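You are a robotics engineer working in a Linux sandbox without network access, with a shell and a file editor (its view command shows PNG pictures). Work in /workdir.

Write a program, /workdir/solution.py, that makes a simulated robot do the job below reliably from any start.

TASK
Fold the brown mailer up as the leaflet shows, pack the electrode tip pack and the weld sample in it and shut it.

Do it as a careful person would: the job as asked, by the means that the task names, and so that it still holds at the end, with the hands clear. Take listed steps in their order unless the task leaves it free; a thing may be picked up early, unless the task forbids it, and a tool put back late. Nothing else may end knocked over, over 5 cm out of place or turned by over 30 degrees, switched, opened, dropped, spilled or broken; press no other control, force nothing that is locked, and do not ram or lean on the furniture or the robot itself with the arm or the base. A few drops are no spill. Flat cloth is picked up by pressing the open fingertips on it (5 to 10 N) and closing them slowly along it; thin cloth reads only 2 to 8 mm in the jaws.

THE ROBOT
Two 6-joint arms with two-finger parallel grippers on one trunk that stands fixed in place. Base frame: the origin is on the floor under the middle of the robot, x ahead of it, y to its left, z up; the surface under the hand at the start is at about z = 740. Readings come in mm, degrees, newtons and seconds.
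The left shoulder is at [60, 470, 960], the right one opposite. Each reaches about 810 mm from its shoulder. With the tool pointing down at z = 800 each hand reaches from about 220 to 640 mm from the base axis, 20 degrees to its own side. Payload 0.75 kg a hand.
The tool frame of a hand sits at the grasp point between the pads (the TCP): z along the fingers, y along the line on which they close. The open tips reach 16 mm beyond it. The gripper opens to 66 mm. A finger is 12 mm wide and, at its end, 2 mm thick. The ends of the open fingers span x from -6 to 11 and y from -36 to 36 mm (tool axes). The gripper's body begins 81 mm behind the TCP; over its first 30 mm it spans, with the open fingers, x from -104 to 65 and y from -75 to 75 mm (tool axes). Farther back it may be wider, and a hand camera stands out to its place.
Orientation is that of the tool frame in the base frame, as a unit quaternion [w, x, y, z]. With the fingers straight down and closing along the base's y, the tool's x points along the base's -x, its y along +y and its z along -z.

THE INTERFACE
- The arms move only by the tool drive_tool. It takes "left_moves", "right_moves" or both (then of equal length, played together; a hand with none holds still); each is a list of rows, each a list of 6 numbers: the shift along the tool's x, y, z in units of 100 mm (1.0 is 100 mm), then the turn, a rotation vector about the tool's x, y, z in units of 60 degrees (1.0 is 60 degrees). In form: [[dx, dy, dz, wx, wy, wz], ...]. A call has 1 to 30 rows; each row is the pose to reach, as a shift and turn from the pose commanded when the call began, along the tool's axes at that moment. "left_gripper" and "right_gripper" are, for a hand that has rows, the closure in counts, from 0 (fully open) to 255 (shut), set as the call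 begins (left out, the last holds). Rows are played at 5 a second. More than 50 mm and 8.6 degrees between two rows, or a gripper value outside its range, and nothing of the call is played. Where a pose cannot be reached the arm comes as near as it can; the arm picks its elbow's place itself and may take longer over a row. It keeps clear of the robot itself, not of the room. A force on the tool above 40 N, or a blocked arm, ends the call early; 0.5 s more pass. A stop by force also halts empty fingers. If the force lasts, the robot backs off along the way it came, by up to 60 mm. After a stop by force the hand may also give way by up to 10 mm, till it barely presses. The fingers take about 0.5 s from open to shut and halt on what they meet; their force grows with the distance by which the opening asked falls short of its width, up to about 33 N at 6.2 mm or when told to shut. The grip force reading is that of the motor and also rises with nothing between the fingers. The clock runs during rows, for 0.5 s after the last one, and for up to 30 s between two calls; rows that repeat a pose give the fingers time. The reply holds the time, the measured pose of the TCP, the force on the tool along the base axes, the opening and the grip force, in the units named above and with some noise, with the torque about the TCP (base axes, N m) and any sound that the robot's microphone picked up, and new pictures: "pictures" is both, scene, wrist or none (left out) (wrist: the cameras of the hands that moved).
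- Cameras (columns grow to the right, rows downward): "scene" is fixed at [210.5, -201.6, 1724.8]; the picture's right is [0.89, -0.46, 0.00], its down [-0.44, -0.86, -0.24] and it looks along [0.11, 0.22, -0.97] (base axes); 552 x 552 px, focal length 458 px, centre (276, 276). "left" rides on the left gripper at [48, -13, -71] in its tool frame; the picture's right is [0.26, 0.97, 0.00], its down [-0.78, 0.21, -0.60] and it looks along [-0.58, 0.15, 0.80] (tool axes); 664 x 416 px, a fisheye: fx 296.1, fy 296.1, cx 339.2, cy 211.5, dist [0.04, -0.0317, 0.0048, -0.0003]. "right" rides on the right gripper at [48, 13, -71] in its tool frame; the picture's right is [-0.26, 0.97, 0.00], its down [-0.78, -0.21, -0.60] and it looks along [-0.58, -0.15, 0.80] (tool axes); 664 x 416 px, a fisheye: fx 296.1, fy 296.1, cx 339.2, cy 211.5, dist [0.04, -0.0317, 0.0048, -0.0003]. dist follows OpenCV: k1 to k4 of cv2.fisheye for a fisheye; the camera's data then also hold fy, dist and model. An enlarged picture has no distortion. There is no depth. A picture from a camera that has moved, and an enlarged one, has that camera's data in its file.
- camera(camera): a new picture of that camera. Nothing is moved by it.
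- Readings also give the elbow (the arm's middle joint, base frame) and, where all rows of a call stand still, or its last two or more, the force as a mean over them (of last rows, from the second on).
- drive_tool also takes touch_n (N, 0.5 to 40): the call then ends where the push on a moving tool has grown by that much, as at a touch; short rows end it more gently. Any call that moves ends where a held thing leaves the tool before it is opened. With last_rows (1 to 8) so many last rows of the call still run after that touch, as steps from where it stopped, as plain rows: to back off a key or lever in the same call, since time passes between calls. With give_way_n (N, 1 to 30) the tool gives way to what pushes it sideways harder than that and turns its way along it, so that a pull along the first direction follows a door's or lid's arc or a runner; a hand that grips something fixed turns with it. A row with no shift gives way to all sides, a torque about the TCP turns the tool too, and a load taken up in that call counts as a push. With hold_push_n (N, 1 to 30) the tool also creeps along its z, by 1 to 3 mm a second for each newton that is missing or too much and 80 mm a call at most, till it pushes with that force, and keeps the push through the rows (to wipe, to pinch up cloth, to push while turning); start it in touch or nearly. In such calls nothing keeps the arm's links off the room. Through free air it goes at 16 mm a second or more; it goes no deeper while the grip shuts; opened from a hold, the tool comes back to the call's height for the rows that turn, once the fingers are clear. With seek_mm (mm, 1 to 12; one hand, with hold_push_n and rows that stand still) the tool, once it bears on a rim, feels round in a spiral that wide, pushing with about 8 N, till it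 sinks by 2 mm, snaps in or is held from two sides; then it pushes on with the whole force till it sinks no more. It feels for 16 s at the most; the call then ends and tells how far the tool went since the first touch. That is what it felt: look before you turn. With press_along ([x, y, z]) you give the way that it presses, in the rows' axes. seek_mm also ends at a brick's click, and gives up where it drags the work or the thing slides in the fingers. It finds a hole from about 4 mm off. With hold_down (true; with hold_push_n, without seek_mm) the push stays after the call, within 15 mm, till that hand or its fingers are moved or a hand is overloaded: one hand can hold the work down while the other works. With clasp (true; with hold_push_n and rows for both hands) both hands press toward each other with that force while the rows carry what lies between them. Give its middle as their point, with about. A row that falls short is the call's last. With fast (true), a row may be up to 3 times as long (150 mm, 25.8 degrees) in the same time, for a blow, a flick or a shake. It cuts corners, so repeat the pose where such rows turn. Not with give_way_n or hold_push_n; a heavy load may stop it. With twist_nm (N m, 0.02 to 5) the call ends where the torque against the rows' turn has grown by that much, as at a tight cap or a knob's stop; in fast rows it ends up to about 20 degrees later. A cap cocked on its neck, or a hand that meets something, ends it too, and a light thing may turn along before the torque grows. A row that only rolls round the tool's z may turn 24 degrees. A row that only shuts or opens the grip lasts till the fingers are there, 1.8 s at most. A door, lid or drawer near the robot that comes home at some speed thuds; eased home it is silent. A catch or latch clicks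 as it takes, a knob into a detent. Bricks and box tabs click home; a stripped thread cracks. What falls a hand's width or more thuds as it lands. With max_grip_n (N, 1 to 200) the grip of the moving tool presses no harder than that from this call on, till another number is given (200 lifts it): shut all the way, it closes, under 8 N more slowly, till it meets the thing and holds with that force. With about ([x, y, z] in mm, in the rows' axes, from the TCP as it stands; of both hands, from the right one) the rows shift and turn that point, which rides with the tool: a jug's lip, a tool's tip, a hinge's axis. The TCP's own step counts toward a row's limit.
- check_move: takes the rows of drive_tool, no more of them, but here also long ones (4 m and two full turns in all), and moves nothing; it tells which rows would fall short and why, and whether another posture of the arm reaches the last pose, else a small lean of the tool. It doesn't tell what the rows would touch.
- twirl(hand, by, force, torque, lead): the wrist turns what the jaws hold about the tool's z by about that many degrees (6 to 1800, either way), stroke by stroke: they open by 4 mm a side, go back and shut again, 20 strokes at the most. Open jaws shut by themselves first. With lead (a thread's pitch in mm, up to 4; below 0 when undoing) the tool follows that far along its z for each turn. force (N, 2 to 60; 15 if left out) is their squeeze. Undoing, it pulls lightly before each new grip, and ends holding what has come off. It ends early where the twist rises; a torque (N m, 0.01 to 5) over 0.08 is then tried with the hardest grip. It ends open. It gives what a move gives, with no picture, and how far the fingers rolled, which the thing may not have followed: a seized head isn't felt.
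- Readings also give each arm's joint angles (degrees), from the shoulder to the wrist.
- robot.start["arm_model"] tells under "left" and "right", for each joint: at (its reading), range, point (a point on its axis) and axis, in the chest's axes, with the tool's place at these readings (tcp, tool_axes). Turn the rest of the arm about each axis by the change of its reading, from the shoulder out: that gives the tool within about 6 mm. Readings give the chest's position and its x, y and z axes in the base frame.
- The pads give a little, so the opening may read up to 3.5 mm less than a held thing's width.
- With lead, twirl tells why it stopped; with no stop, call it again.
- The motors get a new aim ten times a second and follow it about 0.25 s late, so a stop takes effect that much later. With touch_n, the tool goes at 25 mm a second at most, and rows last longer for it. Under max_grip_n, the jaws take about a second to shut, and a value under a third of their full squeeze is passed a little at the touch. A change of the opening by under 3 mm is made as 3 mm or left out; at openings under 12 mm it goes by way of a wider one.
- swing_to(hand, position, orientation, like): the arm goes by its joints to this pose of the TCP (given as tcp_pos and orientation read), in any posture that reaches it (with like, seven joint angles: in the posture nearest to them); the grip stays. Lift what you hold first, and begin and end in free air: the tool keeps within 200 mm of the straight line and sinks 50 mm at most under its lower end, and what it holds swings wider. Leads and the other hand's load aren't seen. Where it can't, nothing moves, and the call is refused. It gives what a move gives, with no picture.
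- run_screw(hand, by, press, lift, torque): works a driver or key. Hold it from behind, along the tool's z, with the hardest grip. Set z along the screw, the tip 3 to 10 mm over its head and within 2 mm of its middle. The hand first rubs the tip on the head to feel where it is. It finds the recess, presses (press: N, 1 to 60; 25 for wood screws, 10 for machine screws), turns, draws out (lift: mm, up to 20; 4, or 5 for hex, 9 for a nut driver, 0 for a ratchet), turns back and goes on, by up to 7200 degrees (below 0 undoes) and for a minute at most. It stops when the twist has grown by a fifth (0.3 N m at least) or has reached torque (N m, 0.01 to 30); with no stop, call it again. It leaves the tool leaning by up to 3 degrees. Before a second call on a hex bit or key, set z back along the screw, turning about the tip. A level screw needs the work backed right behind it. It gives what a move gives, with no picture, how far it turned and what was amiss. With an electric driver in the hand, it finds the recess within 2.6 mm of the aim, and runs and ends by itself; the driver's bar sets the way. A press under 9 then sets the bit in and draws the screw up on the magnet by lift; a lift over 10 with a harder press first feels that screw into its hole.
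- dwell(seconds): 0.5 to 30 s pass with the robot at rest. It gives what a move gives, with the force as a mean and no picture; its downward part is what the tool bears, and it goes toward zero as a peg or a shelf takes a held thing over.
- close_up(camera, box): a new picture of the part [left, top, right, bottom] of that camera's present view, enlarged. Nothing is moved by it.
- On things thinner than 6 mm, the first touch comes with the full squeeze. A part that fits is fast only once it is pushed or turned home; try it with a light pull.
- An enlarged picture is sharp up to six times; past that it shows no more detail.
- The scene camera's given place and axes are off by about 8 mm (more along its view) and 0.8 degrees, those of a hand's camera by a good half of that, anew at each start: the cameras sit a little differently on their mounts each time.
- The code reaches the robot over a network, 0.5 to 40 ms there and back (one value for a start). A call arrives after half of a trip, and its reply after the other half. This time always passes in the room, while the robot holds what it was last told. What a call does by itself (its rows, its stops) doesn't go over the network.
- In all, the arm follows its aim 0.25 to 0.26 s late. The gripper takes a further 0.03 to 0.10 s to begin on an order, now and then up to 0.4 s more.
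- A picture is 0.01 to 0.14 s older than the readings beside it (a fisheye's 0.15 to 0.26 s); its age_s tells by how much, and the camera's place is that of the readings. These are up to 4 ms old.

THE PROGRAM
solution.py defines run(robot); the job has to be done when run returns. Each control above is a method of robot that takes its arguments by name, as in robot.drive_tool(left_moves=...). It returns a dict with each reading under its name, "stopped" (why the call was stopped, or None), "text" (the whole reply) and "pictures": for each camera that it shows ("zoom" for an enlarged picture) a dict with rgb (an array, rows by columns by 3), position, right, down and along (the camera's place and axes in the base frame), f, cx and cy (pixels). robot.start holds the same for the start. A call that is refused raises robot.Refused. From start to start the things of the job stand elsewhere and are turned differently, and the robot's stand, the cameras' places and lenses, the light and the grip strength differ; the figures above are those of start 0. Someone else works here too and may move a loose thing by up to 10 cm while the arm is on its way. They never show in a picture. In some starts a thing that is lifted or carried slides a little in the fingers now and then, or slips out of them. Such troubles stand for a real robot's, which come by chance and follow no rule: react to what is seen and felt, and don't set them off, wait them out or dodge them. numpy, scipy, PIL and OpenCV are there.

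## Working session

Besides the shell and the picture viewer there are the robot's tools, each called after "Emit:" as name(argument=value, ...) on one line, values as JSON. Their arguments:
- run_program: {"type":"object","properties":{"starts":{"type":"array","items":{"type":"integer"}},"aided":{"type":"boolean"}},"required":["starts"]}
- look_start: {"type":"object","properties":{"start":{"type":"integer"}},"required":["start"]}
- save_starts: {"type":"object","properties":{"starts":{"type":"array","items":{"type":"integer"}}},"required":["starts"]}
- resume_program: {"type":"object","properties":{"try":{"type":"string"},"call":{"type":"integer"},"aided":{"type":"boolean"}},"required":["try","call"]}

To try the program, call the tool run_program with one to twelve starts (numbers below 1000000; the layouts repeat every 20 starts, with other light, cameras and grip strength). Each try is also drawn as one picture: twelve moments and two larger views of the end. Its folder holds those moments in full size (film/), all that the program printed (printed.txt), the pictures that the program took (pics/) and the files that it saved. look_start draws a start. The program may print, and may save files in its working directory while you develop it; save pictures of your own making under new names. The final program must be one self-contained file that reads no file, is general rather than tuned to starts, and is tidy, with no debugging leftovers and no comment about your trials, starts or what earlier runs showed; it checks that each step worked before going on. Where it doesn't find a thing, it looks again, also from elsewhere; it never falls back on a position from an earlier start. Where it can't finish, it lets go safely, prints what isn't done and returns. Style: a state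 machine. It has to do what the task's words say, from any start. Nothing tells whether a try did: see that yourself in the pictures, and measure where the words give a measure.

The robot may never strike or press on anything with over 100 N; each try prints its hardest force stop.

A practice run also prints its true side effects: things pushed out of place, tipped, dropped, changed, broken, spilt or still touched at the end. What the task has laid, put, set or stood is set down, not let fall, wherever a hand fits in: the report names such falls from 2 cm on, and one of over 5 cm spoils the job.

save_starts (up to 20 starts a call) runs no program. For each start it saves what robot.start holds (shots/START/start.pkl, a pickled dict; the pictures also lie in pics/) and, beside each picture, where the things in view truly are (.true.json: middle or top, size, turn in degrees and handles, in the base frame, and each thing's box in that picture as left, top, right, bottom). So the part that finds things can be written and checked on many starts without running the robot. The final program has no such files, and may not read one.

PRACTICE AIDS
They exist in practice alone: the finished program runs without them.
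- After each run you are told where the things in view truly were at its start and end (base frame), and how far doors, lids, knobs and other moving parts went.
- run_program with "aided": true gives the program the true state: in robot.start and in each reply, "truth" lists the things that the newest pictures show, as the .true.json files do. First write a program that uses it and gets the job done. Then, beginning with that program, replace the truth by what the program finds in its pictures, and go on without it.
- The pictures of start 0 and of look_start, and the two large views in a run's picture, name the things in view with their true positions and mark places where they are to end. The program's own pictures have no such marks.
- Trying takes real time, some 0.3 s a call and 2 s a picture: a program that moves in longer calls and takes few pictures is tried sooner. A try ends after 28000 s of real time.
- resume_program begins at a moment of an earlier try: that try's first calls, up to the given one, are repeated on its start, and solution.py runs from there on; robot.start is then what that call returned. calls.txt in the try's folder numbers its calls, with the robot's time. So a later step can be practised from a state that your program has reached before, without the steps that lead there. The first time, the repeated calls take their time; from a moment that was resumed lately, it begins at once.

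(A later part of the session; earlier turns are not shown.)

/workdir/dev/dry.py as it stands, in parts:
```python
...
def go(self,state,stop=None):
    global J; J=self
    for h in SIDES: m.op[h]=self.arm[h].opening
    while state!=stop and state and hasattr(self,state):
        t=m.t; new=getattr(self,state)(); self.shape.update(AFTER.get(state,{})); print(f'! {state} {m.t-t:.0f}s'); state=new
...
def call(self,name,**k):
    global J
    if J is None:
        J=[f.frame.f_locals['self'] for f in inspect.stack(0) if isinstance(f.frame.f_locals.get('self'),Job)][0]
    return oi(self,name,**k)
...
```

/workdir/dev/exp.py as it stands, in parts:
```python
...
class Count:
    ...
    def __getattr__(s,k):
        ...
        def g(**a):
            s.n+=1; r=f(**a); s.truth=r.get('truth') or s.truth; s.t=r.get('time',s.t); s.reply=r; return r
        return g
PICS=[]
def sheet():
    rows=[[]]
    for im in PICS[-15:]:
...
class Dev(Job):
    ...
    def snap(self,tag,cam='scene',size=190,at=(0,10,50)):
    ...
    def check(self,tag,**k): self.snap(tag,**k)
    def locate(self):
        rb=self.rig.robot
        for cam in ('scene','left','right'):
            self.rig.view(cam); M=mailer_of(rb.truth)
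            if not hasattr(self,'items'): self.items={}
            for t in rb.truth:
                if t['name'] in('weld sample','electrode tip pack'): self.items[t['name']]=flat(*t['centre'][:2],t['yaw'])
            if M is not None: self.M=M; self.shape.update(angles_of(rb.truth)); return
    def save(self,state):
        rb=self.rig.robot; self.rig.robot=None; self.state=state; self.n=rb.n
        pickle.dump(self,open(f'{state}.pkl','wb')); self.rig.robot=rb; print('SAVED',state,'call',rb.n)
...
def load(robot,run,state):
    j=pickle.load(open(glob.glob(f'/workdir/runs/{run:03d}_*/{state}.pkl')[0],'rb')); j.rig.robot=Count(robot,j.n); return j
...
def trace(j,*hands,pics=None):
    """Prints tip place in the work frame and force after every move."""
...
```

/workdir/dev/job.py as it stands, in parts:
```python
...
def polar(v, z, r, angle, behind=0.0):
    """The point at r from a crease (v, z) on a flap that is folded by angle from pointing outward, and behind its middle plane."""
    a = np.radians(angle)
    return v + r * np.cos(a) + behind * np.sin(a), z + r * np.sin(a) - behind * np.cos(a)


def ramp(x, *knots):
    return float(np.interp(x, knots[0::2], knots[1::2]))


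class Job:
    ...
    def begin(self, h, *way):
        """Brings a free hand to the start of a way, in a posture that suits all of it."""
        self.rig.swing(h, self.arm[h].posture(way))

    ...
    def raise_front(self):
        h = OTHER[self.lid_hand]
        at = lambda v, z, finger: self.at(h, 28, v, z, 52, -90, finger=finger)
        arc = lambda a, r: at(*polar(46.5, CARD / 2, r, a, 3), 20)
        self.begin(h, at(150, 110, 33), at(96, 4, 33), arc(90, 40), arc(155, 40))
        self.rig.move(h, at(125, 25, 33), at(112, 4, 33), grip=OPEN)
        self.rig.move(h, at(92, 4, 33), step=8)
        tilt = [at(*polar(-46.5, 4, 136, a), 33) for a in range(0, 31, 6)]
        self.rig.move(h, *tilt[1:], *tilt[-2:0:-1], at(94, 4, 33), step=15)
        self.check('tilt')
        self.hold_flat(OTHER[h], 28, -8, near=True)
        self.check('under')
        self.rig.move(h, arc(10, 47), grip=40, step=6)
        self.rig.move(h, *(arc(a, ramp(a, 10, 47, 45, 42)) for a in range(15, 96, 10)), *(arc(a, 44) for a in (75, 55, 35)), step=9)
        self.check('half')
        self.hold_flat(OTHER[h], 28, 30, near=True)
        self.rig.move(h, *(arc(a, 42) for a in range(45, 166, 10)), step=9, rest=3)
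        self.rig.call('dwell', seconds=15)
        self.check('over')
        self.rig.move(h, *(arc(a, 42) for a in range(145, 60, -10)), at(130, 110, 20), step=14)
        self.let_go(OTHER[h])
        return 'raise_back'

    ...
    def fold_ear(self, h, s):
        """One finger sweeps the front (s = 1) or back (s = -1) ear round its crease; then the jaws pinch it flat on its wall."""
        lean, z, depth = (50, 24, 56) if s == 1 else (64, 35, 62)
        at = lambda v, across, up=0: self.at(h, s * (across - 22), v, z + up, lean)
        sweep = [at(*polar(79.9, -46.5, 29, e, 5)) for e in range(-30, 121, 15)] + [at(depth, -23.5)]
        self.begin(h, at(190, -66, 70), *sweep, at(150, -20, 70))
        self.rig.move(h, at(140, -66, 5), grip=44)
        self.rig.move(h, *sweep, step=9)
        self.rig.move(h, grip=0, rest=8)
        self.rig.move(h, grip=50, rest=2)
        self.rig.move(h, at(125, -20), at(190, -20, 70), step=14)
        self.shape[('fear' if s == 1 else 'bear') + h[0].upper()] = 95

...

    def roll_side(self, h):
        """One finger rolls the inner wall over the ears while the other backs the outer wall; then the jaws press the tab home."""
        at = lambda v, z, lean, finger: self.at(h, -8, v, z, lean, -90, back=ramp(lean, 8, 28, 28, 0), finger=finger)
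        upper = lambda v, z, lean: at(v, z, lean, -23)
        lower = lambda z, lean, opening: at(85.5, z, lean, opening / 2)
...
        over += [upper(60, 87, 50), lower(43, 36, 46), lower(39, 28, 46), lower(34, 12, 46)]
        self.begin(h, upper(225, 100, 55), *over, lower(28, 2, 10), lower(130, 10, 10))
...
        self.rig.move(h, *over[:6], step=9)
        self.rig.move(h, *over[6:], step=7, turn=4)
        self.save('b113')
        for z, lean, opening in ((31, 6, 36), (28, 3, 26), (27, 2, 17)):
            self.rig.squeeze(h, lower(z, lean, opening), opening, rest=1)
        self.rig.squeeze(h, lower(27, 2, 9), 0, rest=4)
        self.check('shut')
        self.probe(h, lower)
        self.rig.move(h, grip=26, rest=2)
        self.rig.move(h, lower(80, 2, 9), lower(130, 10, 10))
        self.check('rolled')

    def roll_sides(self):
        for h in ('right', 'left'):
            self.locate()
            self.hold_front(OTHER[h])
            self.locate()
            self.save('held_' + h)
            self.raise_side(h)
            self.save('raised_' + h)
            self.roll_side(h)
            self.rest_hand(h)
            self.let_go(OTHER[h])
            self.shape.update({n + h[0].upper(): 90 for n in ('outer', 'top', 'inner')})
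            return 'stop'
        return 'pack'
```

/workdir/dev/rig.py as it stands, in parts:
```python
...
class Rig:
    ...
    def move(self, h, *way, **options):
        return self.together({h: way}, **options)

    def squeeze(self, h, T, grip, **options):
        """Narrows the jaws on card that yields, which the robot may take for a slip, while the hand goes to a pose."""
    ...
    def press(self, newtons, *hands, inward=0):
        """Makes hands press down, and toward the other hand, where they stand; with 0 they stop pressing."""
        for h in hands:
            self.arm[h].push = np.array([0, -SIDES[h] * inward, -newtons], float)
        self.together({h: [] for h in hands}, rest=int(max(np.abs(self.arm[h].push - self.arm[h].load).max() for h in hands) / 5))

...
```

Emit:
resume_program(try="031_start1", call=221, aided=true)

```text
start 1: the program ran to its end; ended at 363 s after 22 calls; force stops 0; side effects: lab mailer front is still touched; picture: runs/032_start1/film.png
truly, at the start (base frame, mm): brown mailer middle [335.0, -42.0, 741.0], turned -93.0 degrees; electrode tip pack middle [312.0, -290.0, 748.0], turned -22.0 degrees; brown mailer inside top [339.0, -42.0, 743.0], turned -93.0 degrees; weld sample middle [484.0, 195.0, 748.0], turned 118.0 degrees; brown mailer right back ear middle [404.0, -145.0, 741.0], turned to 0.0 degrees (shut 90.0, open 0.0); brown mailer right inner wall middle [327.0, -218.0, 741.0], turned to -0.0 degrees (shut 90.0, open 0.0); brown mailer right wall top middle [328.0, -187.0, 741.0], turned to -0.0 degrees (shut 90.0, open 0.0); brown mailer right lid wing middle [480.0, -142.0, 741.0], turned to 0.0 degrees (shut 90.0, open 0.0); brown mailer right outer wall middle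 [330.0, -154.0, 741.0], turned to -0.0 degrees (shut 90.0, open 0.0); brown mailer back wall middle [411.0, -45.0, 741.0], turned to -0.0 degrees (shut 90.0, open 0.0); brown mailer lid middle [484.0, -49.0, 741.0], turned to -0.0 degrees (shut 90.0, open 0.0); brown mailer right front ear middle [257.0, -138.0, 741.0], turned to -0.0 degrees (shut 90.0, open 0.0); brown mailer tuck flap middle [554.0, -52.0, 741.0], turned to -0.0 degrees (shut 90.0, open 0.0); brown mailer left front ear middle [266.0, 61.0, 741.0], turned to -0.0 degrees (shut 90.0, open 0.0); brown mailer left outer wall middle [340.0, 71.0, 741.0], turned to -0.0 degrees (shut 90.0, open 0.0); brown mailer left wall top middle [342.0, 103.0, 741.0], turned to -0.0 degrees (shut 90.0, open 0.0)
truly, at the end (base frame, mm): brown mailer middle [387.0, 9.0, 742.0], turned -88.0 degrees; electrode tip pack middle [402.0, -347.0, 748.0], turned -90.0 degrees; brown mailer inside top [391.0, 9.0, 743.0], turned -88.0 degrees; weld sample middle [399.0, 348.0, 748.0], turned 90.0 degrees; brown mailer left front ear middle [358.0, 88.0, 769.0], turned to 91.4 degrees (shut 90.0, open 0.0); brown mailer front wall middle [341.0, 8.0, 770.0], turned to 89.0 degrees (shut 90.0, open 0.0); brown mailer left back ear middle [417.0, 89.0, 772.0], turned to 92.2 degrees (shut 90.0, open 0.0); brown mailer right wall top middle [390.0, -71.0, 801.0], turned to 69.8 degrees (shut 90.0, open 0.0); brown mailer left outer wall middle [384.0, 122.0, 742.0], turned to 0.4 degrees (shut 90.0, open 0.0); brown mailer right lid wing middle [457.0, -82.0, 842.0], turned to 0.6 degrees (shut 90.0, open 0.0); brown mailer back wall middle [440.0, 11.0, 770.0], turned to 78.3 degrees (shut 90.0, open 0.0); brown mailer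 left wall top middle [383.0, 154.0, 742.0], turned to 0.2 degrees (shut 90.0, open 0.0); brown mailer right inner wall middle [390.0, -67.0, 774.0], turned to 109.1 degrees (shut 90.0, open 0.0); brown mailer right outer wall middle [390.0, -74.0, 771.0], turned to 89.9 degrees (shut 90.0, open 0.0); brown mailer tuck flap middle [468.0, 12.0, 911.0], turned to 0.9 degrees (shut 90.0, open 0.0); brown mailer lid middle [455.0, 11.0, 842.0], turned to 0.2 degrees (shut 90.0, open 0.0)
truly, parts that move: brown mailer right back ear turns from 90 (shut) to 0 (open) degrees: 0 at the start, 0 to 100.8 on the way, 89.5 at the end; brown mailer right inner wall turns from 90 (shut) to 0 (open) degrees: -0 at the start, -0 to 112.4 on the way, 109.1 at the end; brown mailer right wall top turns from 90 (shut) to 0 (open) degrees: -0 at the start, -0 to 82.4 on the way, 69.8 at the end; brown mailer right lid wing turns from 90 (shut) to 0 (open) degrees: 0 at the start, 0 to 0.6 on the way, 0.6 at the end; brown mailer right outer wall turns from 90 (shut) to 0 (open) degrees: -0 at the start, -0 to 90.9 on the way, 89.9 at the end; brown mailer back wall turns from 90 (shut) to 0 (open) degrees: -0 at the start, -0 to 78.3 on the way, 78.3 at the end; brown mailer lid turns from 90 (shut) to 0 (open) degrees: -0 at the start, -0 to 0.3 on the way, 0.2 at the end; brown mailer right front ear turns from 90 (shut) to 0 (open) degrees: -0 at the start, -0 to 105 on the way, 89.8 at the end
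222 r [ -3 -68  38] e[0 0 0] F[1 2 1] o35
223 r [ -5 -68  34] e[ 3 -1  1] F[6 6 0] o35
224 r [ -6 -71  37] e[2 2 6] F[ -6 -15   1] o26
225 r [ -5 -75  37] e[3 2 7] F[ -4 -14   1] o17
226 r [ -6 -80  37] e[2 1 4] F[ 7 11 -7] o9
8.6 13.7
[227 350s] shut [387.0, 9.0, 742.0] -88 t1 back=78 bearL=92 bearR=90 fearL=92 fearR=90 front=90 innerR=111 outerR=90 topR=69
228 r [ -8 -78  37] e[0 3 4] F[3 7 0] o19
229 r [ -7 -80  37] e[1 1 4] F[2 5 4] o8
8.1 27.7
[230 353s] shut2 [387.0, 9.0, 741.0] -88 t0 back=78 bearL=92 bearR=90 fearL=92 fearR=90 front=89 innerR=112 outerR=90 topR=68
SAVED shut call 230
231 r [ -7 -80  37] e[1 1 4] F[3 5 3] o9
8.9 7.7
[232 355s] light [387.0, 9.0, 741.0] -88 t0 back=78 bearL=92 bearR=90 fearL=92 fearR=90 front=89 innerR=112 outerR=90 topR=68
233 r [ -5 -79  37] e[ 3  2 11] F[-3 -8  9] o9
8.9 7.3
[234 356s] z26 [388.0, 10.0, 741.0] -88 t0 back=78 bearL=92 bearR=90 fearL=92 fearR=90 front=89 innerR=112 outerR=90 topR=68
235 r [ -4 -79  33] e[ 5  2 13] F[ -6 -14  10] o9
9.2 5.1
[236 358s] z20 [388.0, 10.0, 741.0] -88 t0 back=78 bearL=92 bearR=90 fearL=91 fearR=90 front=89 innerR=111 outerR=90 topR=69
237 r [ -3 -79  27] e[ 5  2 13] F[ 0 -6 11] o9
9.2 5.3
[238 359s] z14 [388.0, 10.0, 741.0] -88 t0 back=78 bearL=92 bearR=90 fearL=91 fearR=90 front=89 innerR=110 outerR=90 topR=70
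239 r [ -3 -79  21] e[ 5  2 13] F[-2 -7 12] o9
9.2 5.7
[240 360s] z8 [388.0, 10.0, 741.0] -88 t0 back=78 bearL=92 bearR=90 fearL=91 fearR=90 front=89 innerR=110 outerR=90 topR=70
241 r [ -8 -78  36] e[0 3 6] F[ 6  9 -6] o26
242 r [ -6 -77 140] e[2 4 9] F[ 6 11 -2] o26
[243 363s] rolled [387.0, 9.0, 742.0] -88 t0 back=78 bearL=92 fearL=91 front=89 innerR=109 outerR=90 topR=70
```

```bash
cd /workdir; python3 - <<'E'
s=open('dev/job.py').read()
a=s.index("        for z, lean, opening in ((31, 6, 36)"); b=s.index("        self.check('rolled')")
s=s[:a]+'''        for z, lean, opening in ((32, 6, 36), (30, 3, 26), (30, 0, 17), (33, 0, 0), (33, 0, 18), (33, 0, 0)):
            self.rig.squeeze(h, lower(z, lean, opening or 9), opening, rest=1 if opening else 4)
        self.check('shut')
        self.rig.squeeze(h, lower(33, 0, 9), 0, rest=2, max_grip_n=9)
        self.rig.squeeze(h, lower(8, 0, 9), 0, step=3, rest=1)
        self.check('home')
        self.rig.squeeze(h, lower(20, 0, 9), 26, rest=2, max_grip_n=200)
        self.rig.move(h, lower(80, 2, 9), lower(130, 10, 10))
'''+s[b:]
s=s.replace("        self.save('b113')\n","        self.save('b113' + h)\n").replace("            return 'stop'\n","")
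s=s.replace("""        self.rig.call('dwell', seconds=15)
        self.check('over')
        self.rig.move(h, *(arc""","""        self.rig.call('dwell', seconds=30)
        self.check('over')
        self.rig.move(h, *(arc""")
s=s.replace("""        self.rig.call('dwell', seconds=15)
""","""        self.rig.call('dwell', seconds=30)
        self.rig.call('dwell', seconds=30)
""")
for t in ('tilt','under','half','free'): s=s.replace(f"        self.check('{t}')\n","")
open('dev/job.py','w').write(s)
E
cat > solution.py <<'E'
import sys; sys.path.insert(0,'/workdir/dev')
from exp import *
def run(robot):
    j=load(robot,20,'raise_front')
    j.go('raise_front')
E
python3 dev/dry.py 1
```

```text
! raise_front 65s ! raise_back 89s ! turn_front 16s ! fold_ears 73s ! roll_sides 106s
raise_front r: rail-table=17 hands=19
raise_back/hold_flat r: cam-table=13
raise_back l: cam-table=7
raise_back/let_go r: cam-table=13
turn_front r: d405-lid=3 d405-tuck=1 d405-wingL=8 rail-lid=6 rail-tuck=9 finger-lid=2 wrist-lid=5 wrist-tuck=2 finger-wingL=9 finger-tuck=8
fold_ears-1/fold_ear-1 l: cam-table=17 finger-lid=4 finger-wingL=0
fold_ears-1/fold_ear-1 r: cam-table=17 finger-lid=4 finger-wingR=0
roll_sides/roll_side r: hands=22 d405-tuck=7
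roll_sides/rest_hand r: ~hands=36
roll_sides/roll_side l: hands=22 d405-tuck=7
roll_sides/rest_hand l: ~hands=36
```

Emit:
resume_program(try="020_start1", call=87, aided=true)

```text
start 1: the program ran to its end; ended at 485 s after 172 calls; force stops 0; side effects: none; picture: runs/033_start1/film.png
truly, at the start (base frame, mm): brown mailer middle [335.0, -42.0, 741.0], turned -93.0 degrees; electrode tip pack middle [312.0, -290.0, 748.0], turned -22.0 degrees; brown mailer inside top [339.0, -42.0, 743.0], turned -93.0 degrees; weld sample middle [484.0, 195.0, 748.0], turned 118.0 degrees; brown mailer right back ear middle [404.0, -145.0, 741.0], turned to 0.0 degrees (shut 90.0, open 0.0); brown mailer right inner wall middle [327.0, -218.0, 741.0], turned to -0.0 degrees (shut 90.0, open 0.0); brown mailer right wall top middle [328.0, -187.0, 741.0], turned to -0.0 degrees (shut 90.0, open 0.0); brown mailer right lid wing middle [480.0, -142.0, 741.0], turned to 0.0 degrees (shut 90.0, open 0.0); brown mailer right outer wall middle [330.0, -154.0, 741.0], turned to -0.0 degrees (shut 90.0, open 0.0); brown mailer back wall middle [411.0, -45.0, 741.0], turned to -0.0 degrees (shut 90.0, open 0.0); brown mailer lid middle [484.0, -49.0, 741.0], turned to -0.0 degrees (shut 90.0, open 0.0); brown mailer right front ear middle [257.0, -138.0, 741.0], turned to -0.0 degrees (shut 90.0, open 0.0); brown mailer tuck flap middle [554.0, -52.0, 741.0], turned to -0.0 degrees (shut 90.0, open 0.0); brown mailer left front ear middle [266.0, 61.0, 741.0], turned to -0.0 degrees (shut 90.0, open 0.0); brown mailer left outer wall middle [340.0, 71.0, 741.0], turned to -0.0 degrees (shut 90.0, open 0.0); brown mailer left wall top middle [342.0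, 103.0, 741.0], turned to -0.0 degrees (shut 90.0, open 0.0)
truly, at the end (base frame, mm): brown mailer middle [393.0, 1.0, 741.0], turned -90.0 degrees; electrode tip pack middle [402.0, -347.0, 748.0], turned -90.0 degrees; brown mailer inside top [397.0, 1.0, 743.0], turned -90.0 degrees; weld sample middle [399.0, 348.0, 748.0], turned 90.0 degrees; brown mailer right lid wing middle [442.0, -92.0, 844.0], turned to 0.7 degrees (shut 90.0, open 0.0); brown mailer right wall top middle [394.0, -79.0, 800.0], turned to 81.6 degrees (shut 90.0, open 0.0); brown mailer right front ear middle [328.0, -88.0, 768.0], turned to -66.3 degrees (shut 90.0, open 0.0); brown mailer right outer wall middle [394.0, -83.0, 771.0], turned to 89.5 degrees (shut 90.0, open 0.0); brown mailer right inner wall middle [393.0, -76.0, 772.0], turned to 97.6 degrees (shut 90.0, open 0.0); brown mailer tuck flap middle [443.0, 1.0, 915.0], turned to 0.9 degrees (shut 90.0, open 0.0); brown mailer right back ear middle [421.0, -79.0, 769.0], turned to 89.4 degrees (shut 90.0, open 0.0); brown mailer lid middle [442.0, 1.0, 844.0], turned to 0.1 degrees (shut 90.0, open 0.0); brown mailer front wall middle [345.0, 1.0, 770.0], turned to 88.2 degrees (shut 90.0, open 0.0); brown mailer back wall middle [440.0, 1.0, 771.0], turned to 88.6 degrees (shut 90.0, open 0.0); brown mailer left inner wall middle [392.0, 94.0, 807.0], turned to 43.5 degrees (shut 90.0, open 0.0); brown mailer left lid wing middle [441.0, 94.0, 844.0], turned to 0.5 degrees (shut 90.0, open 0.0)
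truly, parts that move: brown mailer right back ear turns from 90 (shut) to 0 (open) degrees: 0 at the start, -16.2 to 172 on the way, 89.4 at the end; brown mailer right inner wall turns from 90 (shut) to 0 (open) degrees: -0 at the start, -0 to 110.7 on the way, 97.6 at the end; brown mailer right wall top turns from 90 (shut) to 0 (open) degrees: -0 at the start, -0 to 88.9 on the way, 81.6 at the end; brown mailer right lid wing turns from 90 (shut) to 0 (open) degrees: 0 at the start, -10.5 to 0.7 on the way, 0.7 at the end; brown mailer right outer wall turns from 90 (shut) to 0 (open) degrees: -0 at the start, -0.2 to 89.9 on the way, 89.5 at the end; brown mailer back wall turns from 90 (shut) to 0 (open) degrees: -0 at the start, -0 to 143.5 on the way, 88.6 at the end; brown mailer lid turns from 90 (shut) to 0 (open) degrees: -0 at the start, -1.3 to 5.8 on the way, 0.1 at the end; brown mailer right front ear turns from 90 (shut) to 0 (open) degrees: -0 at the start, -77.4 to 0.3 on the way, -66.3 at the end
[106 180s] over [376.0, -62.0, 741.0] -5 t0 back=6 fearL=-68 fearR=-68 front=158
[110 187s] after raise_front [374.0, -61.0, 746.0] -5 t6 back=6 fearL=-38 fearR=-38 front=94
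SAVED raise_back call 110
[123 267s] over [374.0, -85.0, 741.0] -2 t0 back=144 bearL=-16 bearR=-16 fearR=-38 front=94 wingR=-10
[127 277s] after raise_back [374.0, -85.0, 742.0] -2 t0 back=85 bearL=-5 bearR=-5 fearR=-38 front=94
SAVED turn_front call 127
[137 293s] after turn_front [381.0, 2.0, 741.0] -90 t0 back=81 bearL=-5 fearL=-38 front=89
SAVED fold_ears call 137
[182 370s] after fold_ears [384.0, 3.0, 741.0] -90 t0 bearL=95 bearR=94 fearL=-23 fearR=-23
SAVED roll_sides call 182
SAVED held_right call 189
SAVED raised_right call 198
SAVED b113right call 202
[210 415s] shut [385.0, 10.0, 741.0] -89 t0 back=81 bearL=95 bearR=89 fearL=-23 fearR=-73 front=90 innerR=111 outerR=90 topR=69
[213 418s] home [386.0, 11.0, 741.0] -89 t0 back=88 bearL=95 bearR=89 fearL=-23 fearR=-72 front=90 innerR=98 outerR=90 topR=82
[216 422s] rolled [383.0, 7.0, 742.0] -90 t0 back=88 bearL=95 fearL=-23 front=89 innerR=98 topR=82
SAVED held_left call 227
SAVED raised_left call 236
SAVED b113left call 240
[248 472s] shut [393.0, -2.0, 743.0] -89 t1 bearL=89 bearR=89 fearL=-68 fearR=-67 front=89 innerL=78 innerR=98 outerL=89 outerR=90 topL=87 topR=82
[251 476s] home [394.0, -4.0, 742.0] -89 t0 bearL=89 bearR=89 fearL=-70 fearR=-67 front=89 innerL=80 innerR=98 outerL=90 outerR=90 topL=85 topR=82
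[254 479s] rolled [391.0, 0.0, 743.0] -89 t1 back=89 bearR=89 fearR=-66 front=89 innerL=44 innerR=98 outerR=90 topL=57 topR=82
[259 485s] after roll_sides [393.0, 1.0, 741.0] -90 t0 back=89 bearR=89 fearR=-66 front=88 innerL=44 innerR=98 outerR=90 topR=82
SAVED pack call 259
```

View /workdir/view/a.png

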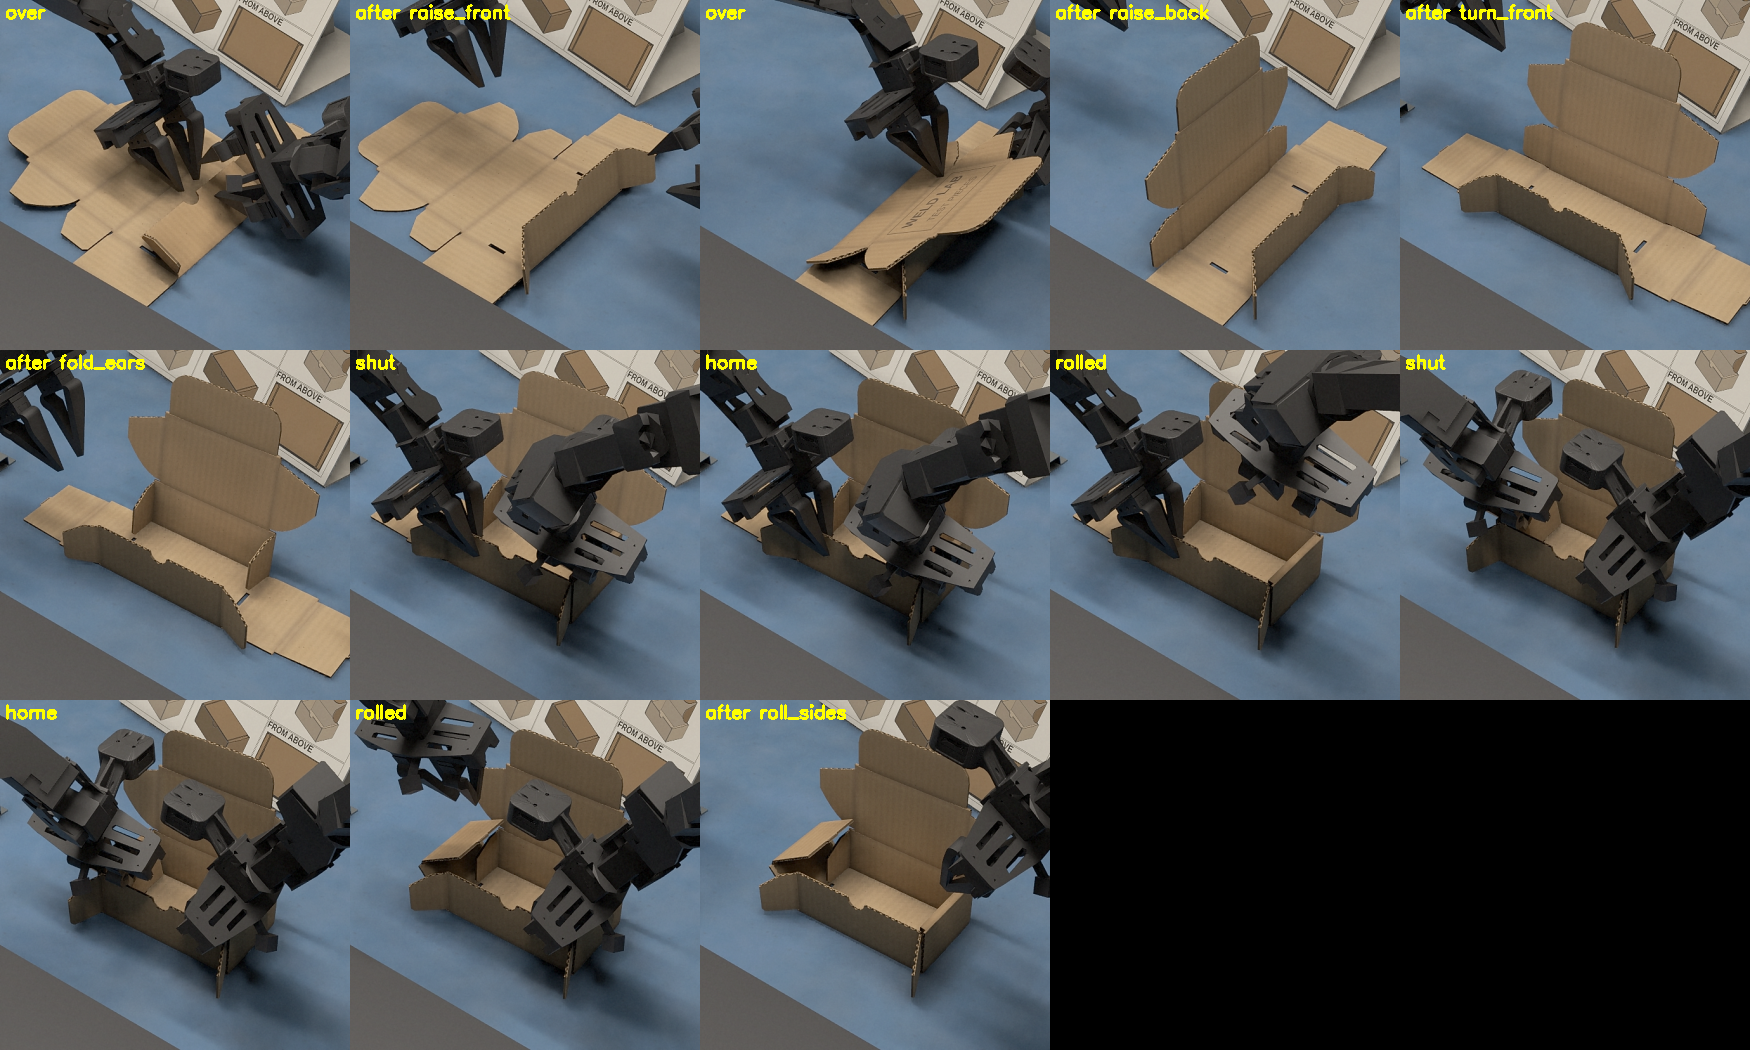

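```bash
cd /workdir; python3 - <<'E'
s=open('dev/exp.py').read()
s=s.replace("s.reply=r; return r","s.reply=r\n            odd=[l for l in r['text'].split('\\n') if l.strip() and not l.startswith(('time','left_','right_','chest','truth','picture','stopped'))]\n            if odd and k not in('camera','close_up'): print('  ?',s.n,*[l[:150] for l in odd[:3]])\n            return r")
open('dev/exp.py','w').write(s)
E
cat > solution.py <<'E'
import sys; sys.path.insert(0,'/workdir/dev')
from exp import *
def run(robot):
    j=load(robot,33,'pack'); h='right'; self=j; j.locate()
    trace(j,'right'); r=j.rig.robot
    at = lambda z: self.at(h, -5, 77.5, z, 15, 0)
    j.begin(h,at(140),at(55)); j.rig.move(h,at(75),grip=0); j.rig.move(h,at(62),step=4); j.snap('0',h)
    for n in (5,10,16,22):
        j.rig.press(n,h); j.snap(str(n),h)
    j.rig.press(0,h); j.rig.move(h,at(140)); j.snap('off'); print(list(r.reply))
E
```

```text
(no output)
```

Emit:
resume_program(try="033_start1", call=259, aided=true)

```text
start 1: the program ran to its end; ended at 496 s after 16 calls; force stops 0; side effects: none; picture: runs/034_start1/film.png
truly, at the start (base frame, mm): brown mailer middle [335.0, -42.0, 741.0], turned -93.0 degrees; electrode tip pack middle [312.0, -290.0, 748.0], turned -22.0 degrees; brown mailer inside top [339.0, -42.0, 743.0], turned -93.0 degrees; weld sample middle [484.0, 195.0, 748.0], turned 118.0 degrees; brown mailer right back ear middle [404.0, -145.0, 741.0], turned to 0.0 degrees (shut 90.0, open 0.0); brown mailer right inner wall middle [327.0, -218.0, 741.0], turned to -0.0 degrees (shut 90.0, open 0.0); brown mailer right wall top middle [328.0, -187.0, 741.0], turned to -0.0 degrees (shut 90.0, open 0.0); brown mailer right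 lid wing middle [480.0, -142.0, 741.0], turned to 0.0 degrees (shut 90.0, open 0.0); brown mailer right outer wall middle [330.0, -154.0, 741.0], turned to -0.0 degrees (shut 90.0, open 0.0); brown mailer back wall middle [411.0, -45.0, 741.0], turned to -0.0 degrees (shut 90.0, open 0.0); brown mailer lid middle [484.0, -49.0, 741.0], turned to -0.0 degrees (shut 90.0, open 0.0); brown mailer right front ear middle [257.0, -138.0, 741.0], turned to -0.0 degrees (shut 90.0, open 0.0); brown mailer tuck flap middle [554.0, -52.0, 741.0], turned to -0.0 degrees (shut 90.0, open 0.0); brown mailer left front ear middle [266.0, 61.0, 741.0], turned to -0.0 degrees (shut 90.0, open 0.0); brown mailer left outer wall middle [340.0, 71.0, 741.0], turned to -0.0 degrees (shut 90.0, open 0.0); brown mailer left wall top middle [342.0, 103.0, 741.0], turned to -0.0 degrees (shut 90.0, open 0.0)
truly, at the end (base frame, mm): brown mailer middle [393.0, 1.0, 741.0], turned -90.0 degrees; electrode tip pack middle [402.0, -347.0, 748.0], turned -90.0 degrees; brown mailer inside top [397.0, 1.0, 743.0], turned -90.0 degrees; weld sample middle [399.0, 348.0, 748.0], turned 90.0 degrees; brown mailer right lid wing middle [443.0, -91.0, 844.0], turned to 0.7 degrees (shut 90.0, open 0.0); brown mailer right wall top middle [394.0, -79.0, 800.0], turned to 81.6 degrees (shut 90.0, open 0.0); brown mailer tuck flap middle [443.0, 2.0, 915.0], turned to 0.9 degrees (shut 90.0, open 0.0); brown mailer lid middle [442.0, 2.0, 844.0], turned to 0.1 degrees (shut 90.0, open 0.0); brown mailer right inner wall middle [394.0, -75.0, 772.0], turned to 97.6 degrees (shut 90.0, open 0.0); brown mailer right outer wall middle [394.0, -82.0, 771.0], turned to 89.5 degrees (shut 90.0, open 0.0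); brown mailer right back ear middle [421.0, -79.0, 769.0], turned to 89.4 degrees (shut 90.0, open 0.0); brown mailer right front ear middle [328.0, -87.0, 768.0], turned to -66.2 degrees (shut 90.0, open 0.0); brown mailer front wall middle [346.0, 1.0, 770.0], turned to 88.1 degrees (shut 90.0, open 0.0); brown mailer back wall middle [441.0, 2.0, 771.0], turned to 88.7 degrees (shut 90.0, open 0.0); brown mailer left lid wing middle [441.0, 95.0, 844.0], turned to 0.5 degrees (shut 90.0, open 0.0); brown mailer left inner wall middle [393.0, 95.0, 807.0], turned to 43.5 degrees (shut 90.0, open 0.0)
truly, parts that move: brown mailer right back ear turns from 90 (shut) to 0 (open) degrees: 0 at the start, -16.2 to 172 on the way, 89.4 at the end; brown mailer right inner wall turns from 90 (shut) to 0 (open) degrees: -0 at the start, -0 to 110.7 on the way, 97.6 at the end; brown mailer right wall top turns from 90 (shut) to 0 (open) degrees: -0 at the start, -0 to 88.9 on the way, 81.6 at the end; brown mailer right lid wing turns from 90 (shut) to 0 (open) degrees: 0 at the start, -10.5 to 0.7 on the way, 0.7 at the end; brown mailer right outer wall turns from 90 (shut) to 0 (open) degrees: -0 at the start, -0.2 to 89.9 on the way, 89.5 at the end; brown mailer back wall turns from 90 (shut) to 0 (open) degrees: -0 at the start, -0 to 143.5 on the way, 88.7 at the end; brown mailer lid turns from 90 (shut) to 0 (open) degrees: -0 at the start, -1.3 to 5.8 on the way, 0.1 at the end; brown mailer right front ear turns from 90 (shut) to 0 (open) degrees: -0 at the start, -77.4 to 0.3 on the way, -66.2 at the end
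  ? 262 right joints allow a turn about the tool's z of: [230.0, -120.0]
262 r [ -5 -77  72] e[ 0  1 -3] F[3 2 4] o0
  ? 263 right joints allow a turn about the tool's z of: [230.0, -120.0]
263 r [ -6 -78  61] e[-1  0 -1] F[4 2 7] o0
[264 489s] 0 [393.0, 1.0, 741.0] -90 t0 back=89 bearL=89 bearR=89 fearR=-66 front=88 innerL=44 innerR=98 outerR=90 topR=82
  ? 265 right joints allow a turn about the tool's z of: [230.0, -120.0]
265 r [ -5 -77  61] e[ 0  0 -1] F[-11 -10   8] o0
[266 490s] 5 [393.0, 2.0, 741.0] -90 t0 back=89 bearL=89 bearR=89 fearR=-66 front=88 innerL=44 innerR=98 outerR=90 topR=82
  ? 267 right joints allow a turn about the tool's z of: [230.0, -110.0]
267 r [ -5 -77  61] e[ 0  0 -1] F[-1  1  7] o0
[268 491s] 10 [393.0, 2.0, 742.0] -90 t0 back=89 bearL=89 bearR=89 fearR=-66 front=88 innerL=44 innerR=98 outerR=90 topR=82
  ? 269 right joints allow a turn about the tool's z of: [230.0, -120.0]
269 r [ -5 -79  61] e[ 0 -2 -1] F[1 1 7] o0
[270 492s] 16 [393.0, 2.0, 744.0] -90 t2 back=89 bearL=89 bearR=89 fearR=-66 front=88 innerL=44 innerR=98 outerR=90 topR=82
  ? 271 right joints allow a turn about the tool's z of: [230.0, -120.0]
271 r [ -5 -79  61] e[ 0 -2 -1] F[ 7  5 12] o0
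[272 493s] 22 [393.0, 1.0, 744.0] -90 t2 back=89 bearL=89 bearR=89 fearR=-66 front=88 innerL=44 innerR=98 outerR=90 topR=82
  ? 273 right joints allow a turn about the tool's z of: [230.0, -120.0]
273 r [ -4 -75  64] e[1 3 2] F[ 3  2 -4] o0
  ? 274 right joints allow a turn about the tool's z of: [220.0, -120.0]
274 r [ -4 -77 140] e[1 0 0] F[-1 -1 -7] o0
[275 496s] off [393.0, 1.0, 741.0] -90 t0 back=89 bearR=89 fearR=-66 front=88 innerL=44 innerR=98 outerR=90 topR=82
['stopped', 'text', '2.06 times; it has an f, cx and cy of its own', 'truth', 'pictures']
```

```bash
cd /workdir; sed -i "s/'picture','stopped'/'picture','stopped','left j','right j'/" dev/exp.py; cat > solution.py <<'E'
import sys; sys.path.insert(0,'/workdir/dev')
from exp import *
def run(robot):
    j=load(robot,33,'pack'); h='right'; self=j; j.locate()
    trace(j,'right'); r=j.rig.robot
    at = lambda z: self.at(h, -5, 75, z, 0, -90,back=20)
    j.begin(h,at(140),at(55)); j.rig.move(h,at(75),grip=0); j.rig.move(h,at(62),step=4); j.snap('0',h)
    for n in (6,12,20,28):
        j.rig.press(n,h); j.snap(str(n),h)
    j.rig.press(0,h); j.rig.move(h,at(140)); j.snap('off',size=70,at=(60,0,30))
E
```

```text
(no output)
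```

Emit:
resume_program(try="033_start1", call=259, aided=true)

```text
start 1: the program ran to its end; ended at 498 s after 16 calls; force stops 0; side effects: none; picture: runs/035_start1/film.png
truly, at the start (base frame, mm): brown mailer middle [335.0, -42.0, 741.0], turned -93.0 degrees; electrode tip pack middle [312.0, -290.0, 748.0], turned -22.0 degrees; brown mailer inside top [339.0, -42.0, 743.0], turned -93.0 degrees; weld sample middle [484.0, 195.0, 748.0], turned 118.0 degrees; brown mailer right back ear middle [404.0, -145.0, 741.0], turned to 0.0 degrees (shut 90.0, open 0.0); brown mailer right inner wall middle [327.0, -218.0, 741.0], turned to -0.0 degrees (shut 90.0, open 0.0); brown mailer right wall top middle [328.0, -187.0, 741.0], turned to -0.0 degrees (shut 90.0, open 0.0); brown mailer right lid wing middle [480.0, -142.0, 741.0], turned to 0.0 degrees (shut 90.0, open 0.0); brown mailer right outer wall middle [330.0, -154.0, 741.0], turned to -0.0 degrees (shut 90.0, open 0.0); brown mailer back wall middle [411.0, -45.0, 741.0], turned to -0.0 degrees (shut 90.0, open 0.0); brown mailer lid middle [484.0, -49.0, 741.0], turned to -0.0 degrees (shut 90.0, open 0.0); brown mailer right front ear middle [257.0, -138.0, 741.0], turned to -0.0 degrees (shut 90.0, open 0.0); brown mailer tuck flap middle [554.0, -52.0, 741.0], turned to -0.0 degrees (shut 90.0, open 0.0); brown mailer left front ear middle [266.0, 61.0, 741.0], turned to -0.0 degrees (shut 90.0, open 0.0); brown mailer left outer wall middle [340.0, 71.0, 741.0], turned to -0.0 degrees (shut 90.0, open 0.0); brown mailer left wall top middle [342.0, 103.0, 741.0], turned to -0.0 degrees (shut 90.0, open 0.0)
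truly, at the end (base frame, mm): brown mailer middle [393.0, 0.0, 741.0], turned -89.0 degrees; electrode tip pack middle [402.0, -347.0, 748.0], turned -90.0 degrees; brown mailer inside top [397.0, 0.0, 743.0], turned -89.0 degrees; weld sample middle [399.0, 348.0, 748.0], turned 90.0 degrees; brown mailer right lid wing middle [442.0, -92.0, 844.0], turned to 0.7 degrees (shut 90.0, open 0.0); brown mailer tuck flap middle [441.0, 1.0, 915.0], turned to 1.1 degrees (shut 90.0, open 0.0); brown mailer right wall top middle [394.0, -80.0, 800.0], turned to 81.6 degrees (shut 90.0, open 0.0); brown mailer lid middle [441.0, 1.0, 844.0], turned to 0.7 degrees (shut 90.0, open 0.0); brown mailer right inner wall middle [394.0, -77.0, 772.0], turned to 97.6 degrees (shut 90.0, open 0.0); brown mailer right outer wall middle [394.0, -84.0, 771.0], turned to 89.5 degrees (shut 90.0, open 0.0); brown mailer right back ear middle [421.0, -80.0, 769.0], turned to 89.4 degrees (shut 90.0, open 0.0); brown mailer right front ear middle [328.0, -89.0, 768.0], turned to -66.2 degrees (shut 90.0, open 0.0); brown mailer front wall middle [345.0, -1.0, 770.0], turned to 88.1 degrees (shut 90.0, open 0.0); brown mailer back wall middle [440.0, 1.0, 771.0], turned to 88.7 degrees (shut 90.0, open 0.0); brown mailer left lid wing middle [439.0, 93.0, 844.0], turned to 0.5 degrees (shut 90.0, open 0.0); brown mailer left inner wall middle [391.0, 93.0, 807.0], turned to 43.5 degrees (shut 90.0, open 0.0)
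truly, parts that move: brown mailer right back ear turns from 90 (shut) to 0 (open) degrees: 0 at the start, 0 to 89.4 on the way, 89.4 at the end; brown mailer right inner wall turns from 90 (shut) to 0 (open) degrees: -0 at the start, -0 to 97.6 on the way, 97.6 at the end; brown mailer right wall top turns from 90 (shut) to 0 (open) degrees: -0 at the start, -0 to 81.6 on the way, 81.6 at the end; brown mailer right lid wing turns from 90 (shut) to 0 (open) degrees: 0 at the start, 0 to 0.7 on the way, 0.7 at the end; brown mailer right outer wall turns from 90 (shut) to 0 (open) degrees: -0 at the start, -0 to 89.5 on the way, 89.5 at the end; brown mailer back wall turns from 90 (shut) to 0 (open) degrees: -0 at the start, -0 to 88.7 on the way, 88.7 at the end; brown mailer lid turns from 90 (shut) to 0 (open) degrees: -0 at the start, -0 to 0.7 on the way, 0.7 at the end; brown mailer right front ear turns from 90 (shut) to 0 (open) degrees: -0 at the start, -66.3 to -0 on the way, -66.2 at the end
262 r [ -4 -75  72] e[ 1  0 -3] F[2 3 4] o0
263 r [ -5 -75  61] e[ 0  0 -1] F[2 2 4] o0
[264 490s] 0 [393.0, 1.0, 741.0] -90 t0 back=89 bearL=89 bearR=89 fearR=-66 front=88 innerL=44 innerR=98 outerR=90 topR=82
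265 r [ -8 -75  58] e[-3  0 -4] F[ -7 -10   2] o0
[266 491s] 6 [393.0, 1.0, 742.0] -89 t0 back=89 bearL=89 bearR=89 fearR=-66 front=88 innerL=44 innerR=98 outerR=90 topR=82
267 r [ -6 -76  59] e[-1 -1 -3] F[ 2  4 -1] o0
[268 492s] 12 [393.0, 0.0, 741.0] -89 t0 back=89 bearL=89 bearR=89 fearR=-66 front=88 innerL=44 innerR=98 outerR=90 topR=82
269 r [ -6 -76  58] e[-1 -1 -4] F[ 6 10  8] o0
[270 493s] 20 [393.0, 0.0, 742.0] -89 t0 back=89 bearL=89 bearR=89 fearR=-66 front=88 innerL=44 innerR=98 outerR=90 topR=82
271 r [ -8 -76  58] e[-3 -1 -4] F[ 3  4 12] o0
[272 494s] 28 [393.0, 0.0, 742.0] -89 t0 back=89 bearL=89 bearR=89 fearR=-66 front=88 innerL=44 innerR=98 outerR=90 topR=82
273 r [ -5 -73  64] e[0 2 2] F[ 0  1 -6] o0
274 r [ -5 -75 141] e[0 0 1] F[-1 -2 -8] o0
[275 498s] off [393.0, 0.0, 741.0] -89 t0 back=89 bearR=89 fearR=-66 front=88 innerL=44 innerR=98 outerR=90 topR=82
```

View /workdir/view/a.png

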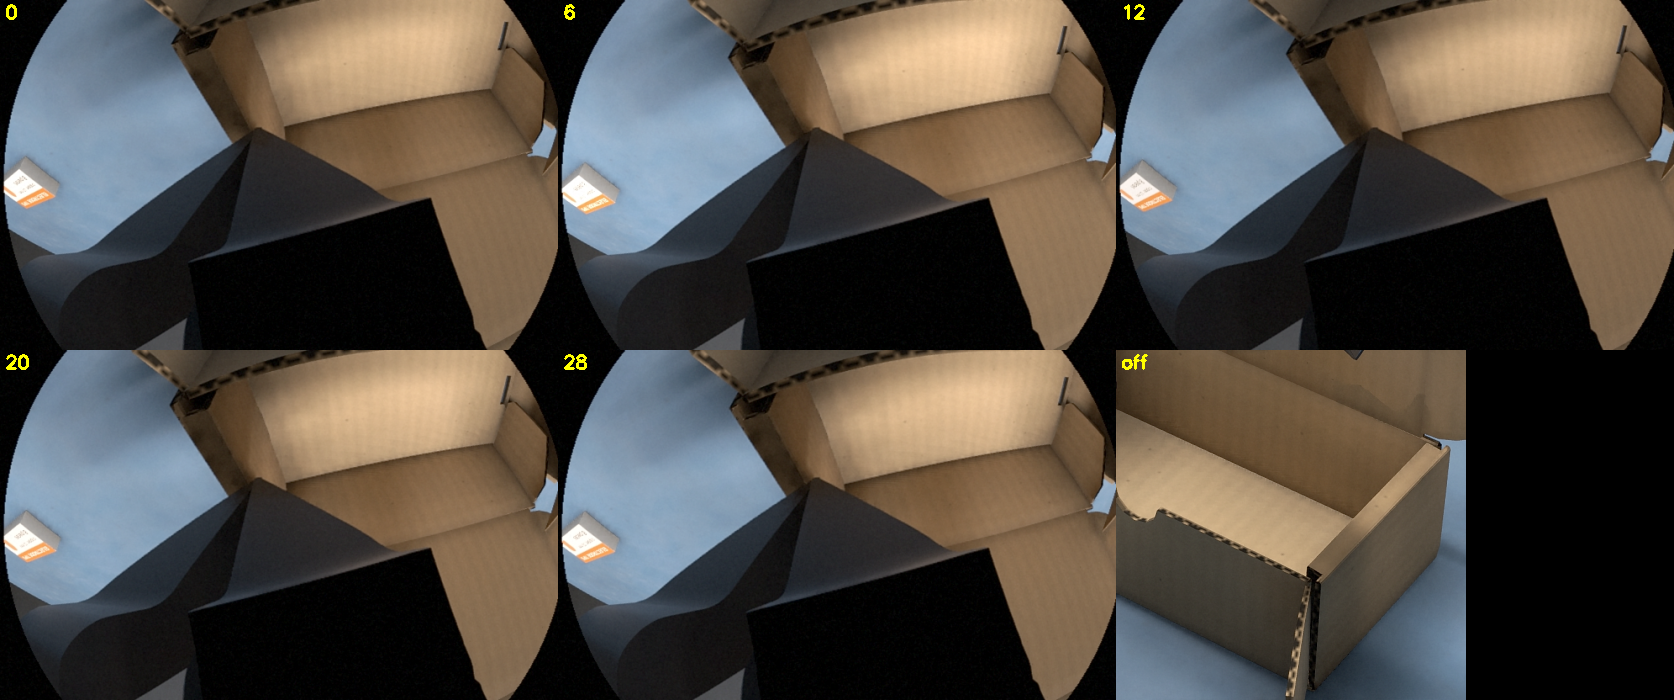

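```bash
cd /workdir; python3 - <<'E'
s=open('dev/job.py').read()
a=s.index("    def roll_side(self"); b=s.index("    def roll_sides(self")
s=s[:a]+'''    def roll_side(self, h):
        """One finger rolls the inner wall over the ears while the other backs the outer wall; then the jaws press the tab home."""
        def at(v, z, lean, finger):
            return self.at(h, ramp(lean, 6, 4, 16, -10), v, z, lean, -90, back=ramp(lean, 10, 32, 28, 0), finger=finger)
        upper = lambda v, z, lean: at(v, z, lean, -23)
        lower = lambda z, lean, opening: at(86.5, z, lean, opening / 2)
        over = [upper(*polar(83.2, CARD / 2, 97, a, 3), 55) for a in (34, 45, 60, 75, 90)]
        over += [upper(60, 87, 50), lower(43, 36, 46), lower(39, 28, 46), lower(34, 16, 46), lower(30, 6, 46)]
        self.begin(h, upper(225, 100, 55), *over, lower(5, -2, 10), lower(130, 10, 10))
        self.rig.move(h, upper(200, 75, 55), grip=46)
        self.rig.move(h, *over[:6], step=9)
        self.rig.move(h, *over[6:], step=7, turn=4)
        self.save('b113' + h)
        for z, lean, opening in ((22, 2, 39), (15, -1, 32), (13, -2, 24)):
            self.rig.squeeze(h, lower(z, lean, opening), opening, step=4, rest=1)
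            self.check(f'o{opening}')
        self.rig.squeeze(h, lower(15, -2, 7), 0, rest=4)
        self.check('shut')
        self.rig.squeeze(h, lower(15, -2, 7), 0, rest=2, max_grip_n=9)
        self.rig.squeeze(h, lower(-6, -2, 7), 0, step=3, rest=1)
        self.check('home')
        self.rig.squeeze(h, lower(12, 0, 7), 26, rest=2, max_grip_n=200)
        self.rig.move(h, lower(80, 2, 7), lower(130, 10, 7))
        self.check('rolled')

'''+s[b:]
s=s.replace("""for a in range(45, 166, 10)), step=9, rest=3)
        self.rig.call('dwell', seconds=30)""","""for a in range(48, 149, 10)), step=9, rest=3)
        self.rig.call('dwell', seconds=10)""")
s=s.replace("""        self.rig.call('dwell', seconds=30)
        self.rig.call('dwell', seconds=30)
""","""        self.rig.call('dwell', seconds=15)
""")
s=s.replace("for e in range(-30, 121, 15)]","for e in range(-45, 121, 15)]").replace("at(190, -66, 70), *sweep","at(190, -72, 70), *sweep").replace("at(140, -66, 5)","at(140, -72, 5)")
open('dev/job.py','w').write(s)
E
cat > solution.py <<'E'
import sys; sys.path.insert(0,'/workdir/dev')
from exp import *
def run(robot):
    j=load(robot,20,'raise_front')
    j.go('raise_front')
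E
python3 dev/dry.py 1
```

```text
! raise_front 44s ! raise_back 44s ! turn_front 16s ! fold_ears 74s ! roll_sides 104s
raise_front r: rail-table=17 hands=26
raise_back/hold_flat r: cam-table=13
raise_back l: cam-table=7
raise_back/let_go r: cam-table=13
turn_front r: d405-lid=3 d405-tuck=1 d405-wingL=8 rail-lid=6 rail-tuck=9 finger-lid=2 wrist-lid=5 wrist-tuck=2 finger-wingL=9 finger-tuck=8
fold_ears1/fold_ear1 l: rail-plate=25
fold_ears-1/fold_ear-1 l: cam-table=17 finger-lid=4 finger-wingL=0
fold_ears1/fold_ear1 r: rail-plate=25
fold_ears-1/fold_ear-1 r: cam-table=17 finger-lid=4 finger-wingR=0
roll_sides/roll_side r: hands=24 d405-tuck=11 rail-front=5 rail-fearR=9
roll_sides/rest_hand r: ~hands=36
roll_sides/roll_side l: hands=24 d405-tuck=11 rail-front=5 rail-fearL=9
roll_sides/rest_hand l: ~hands=36
```

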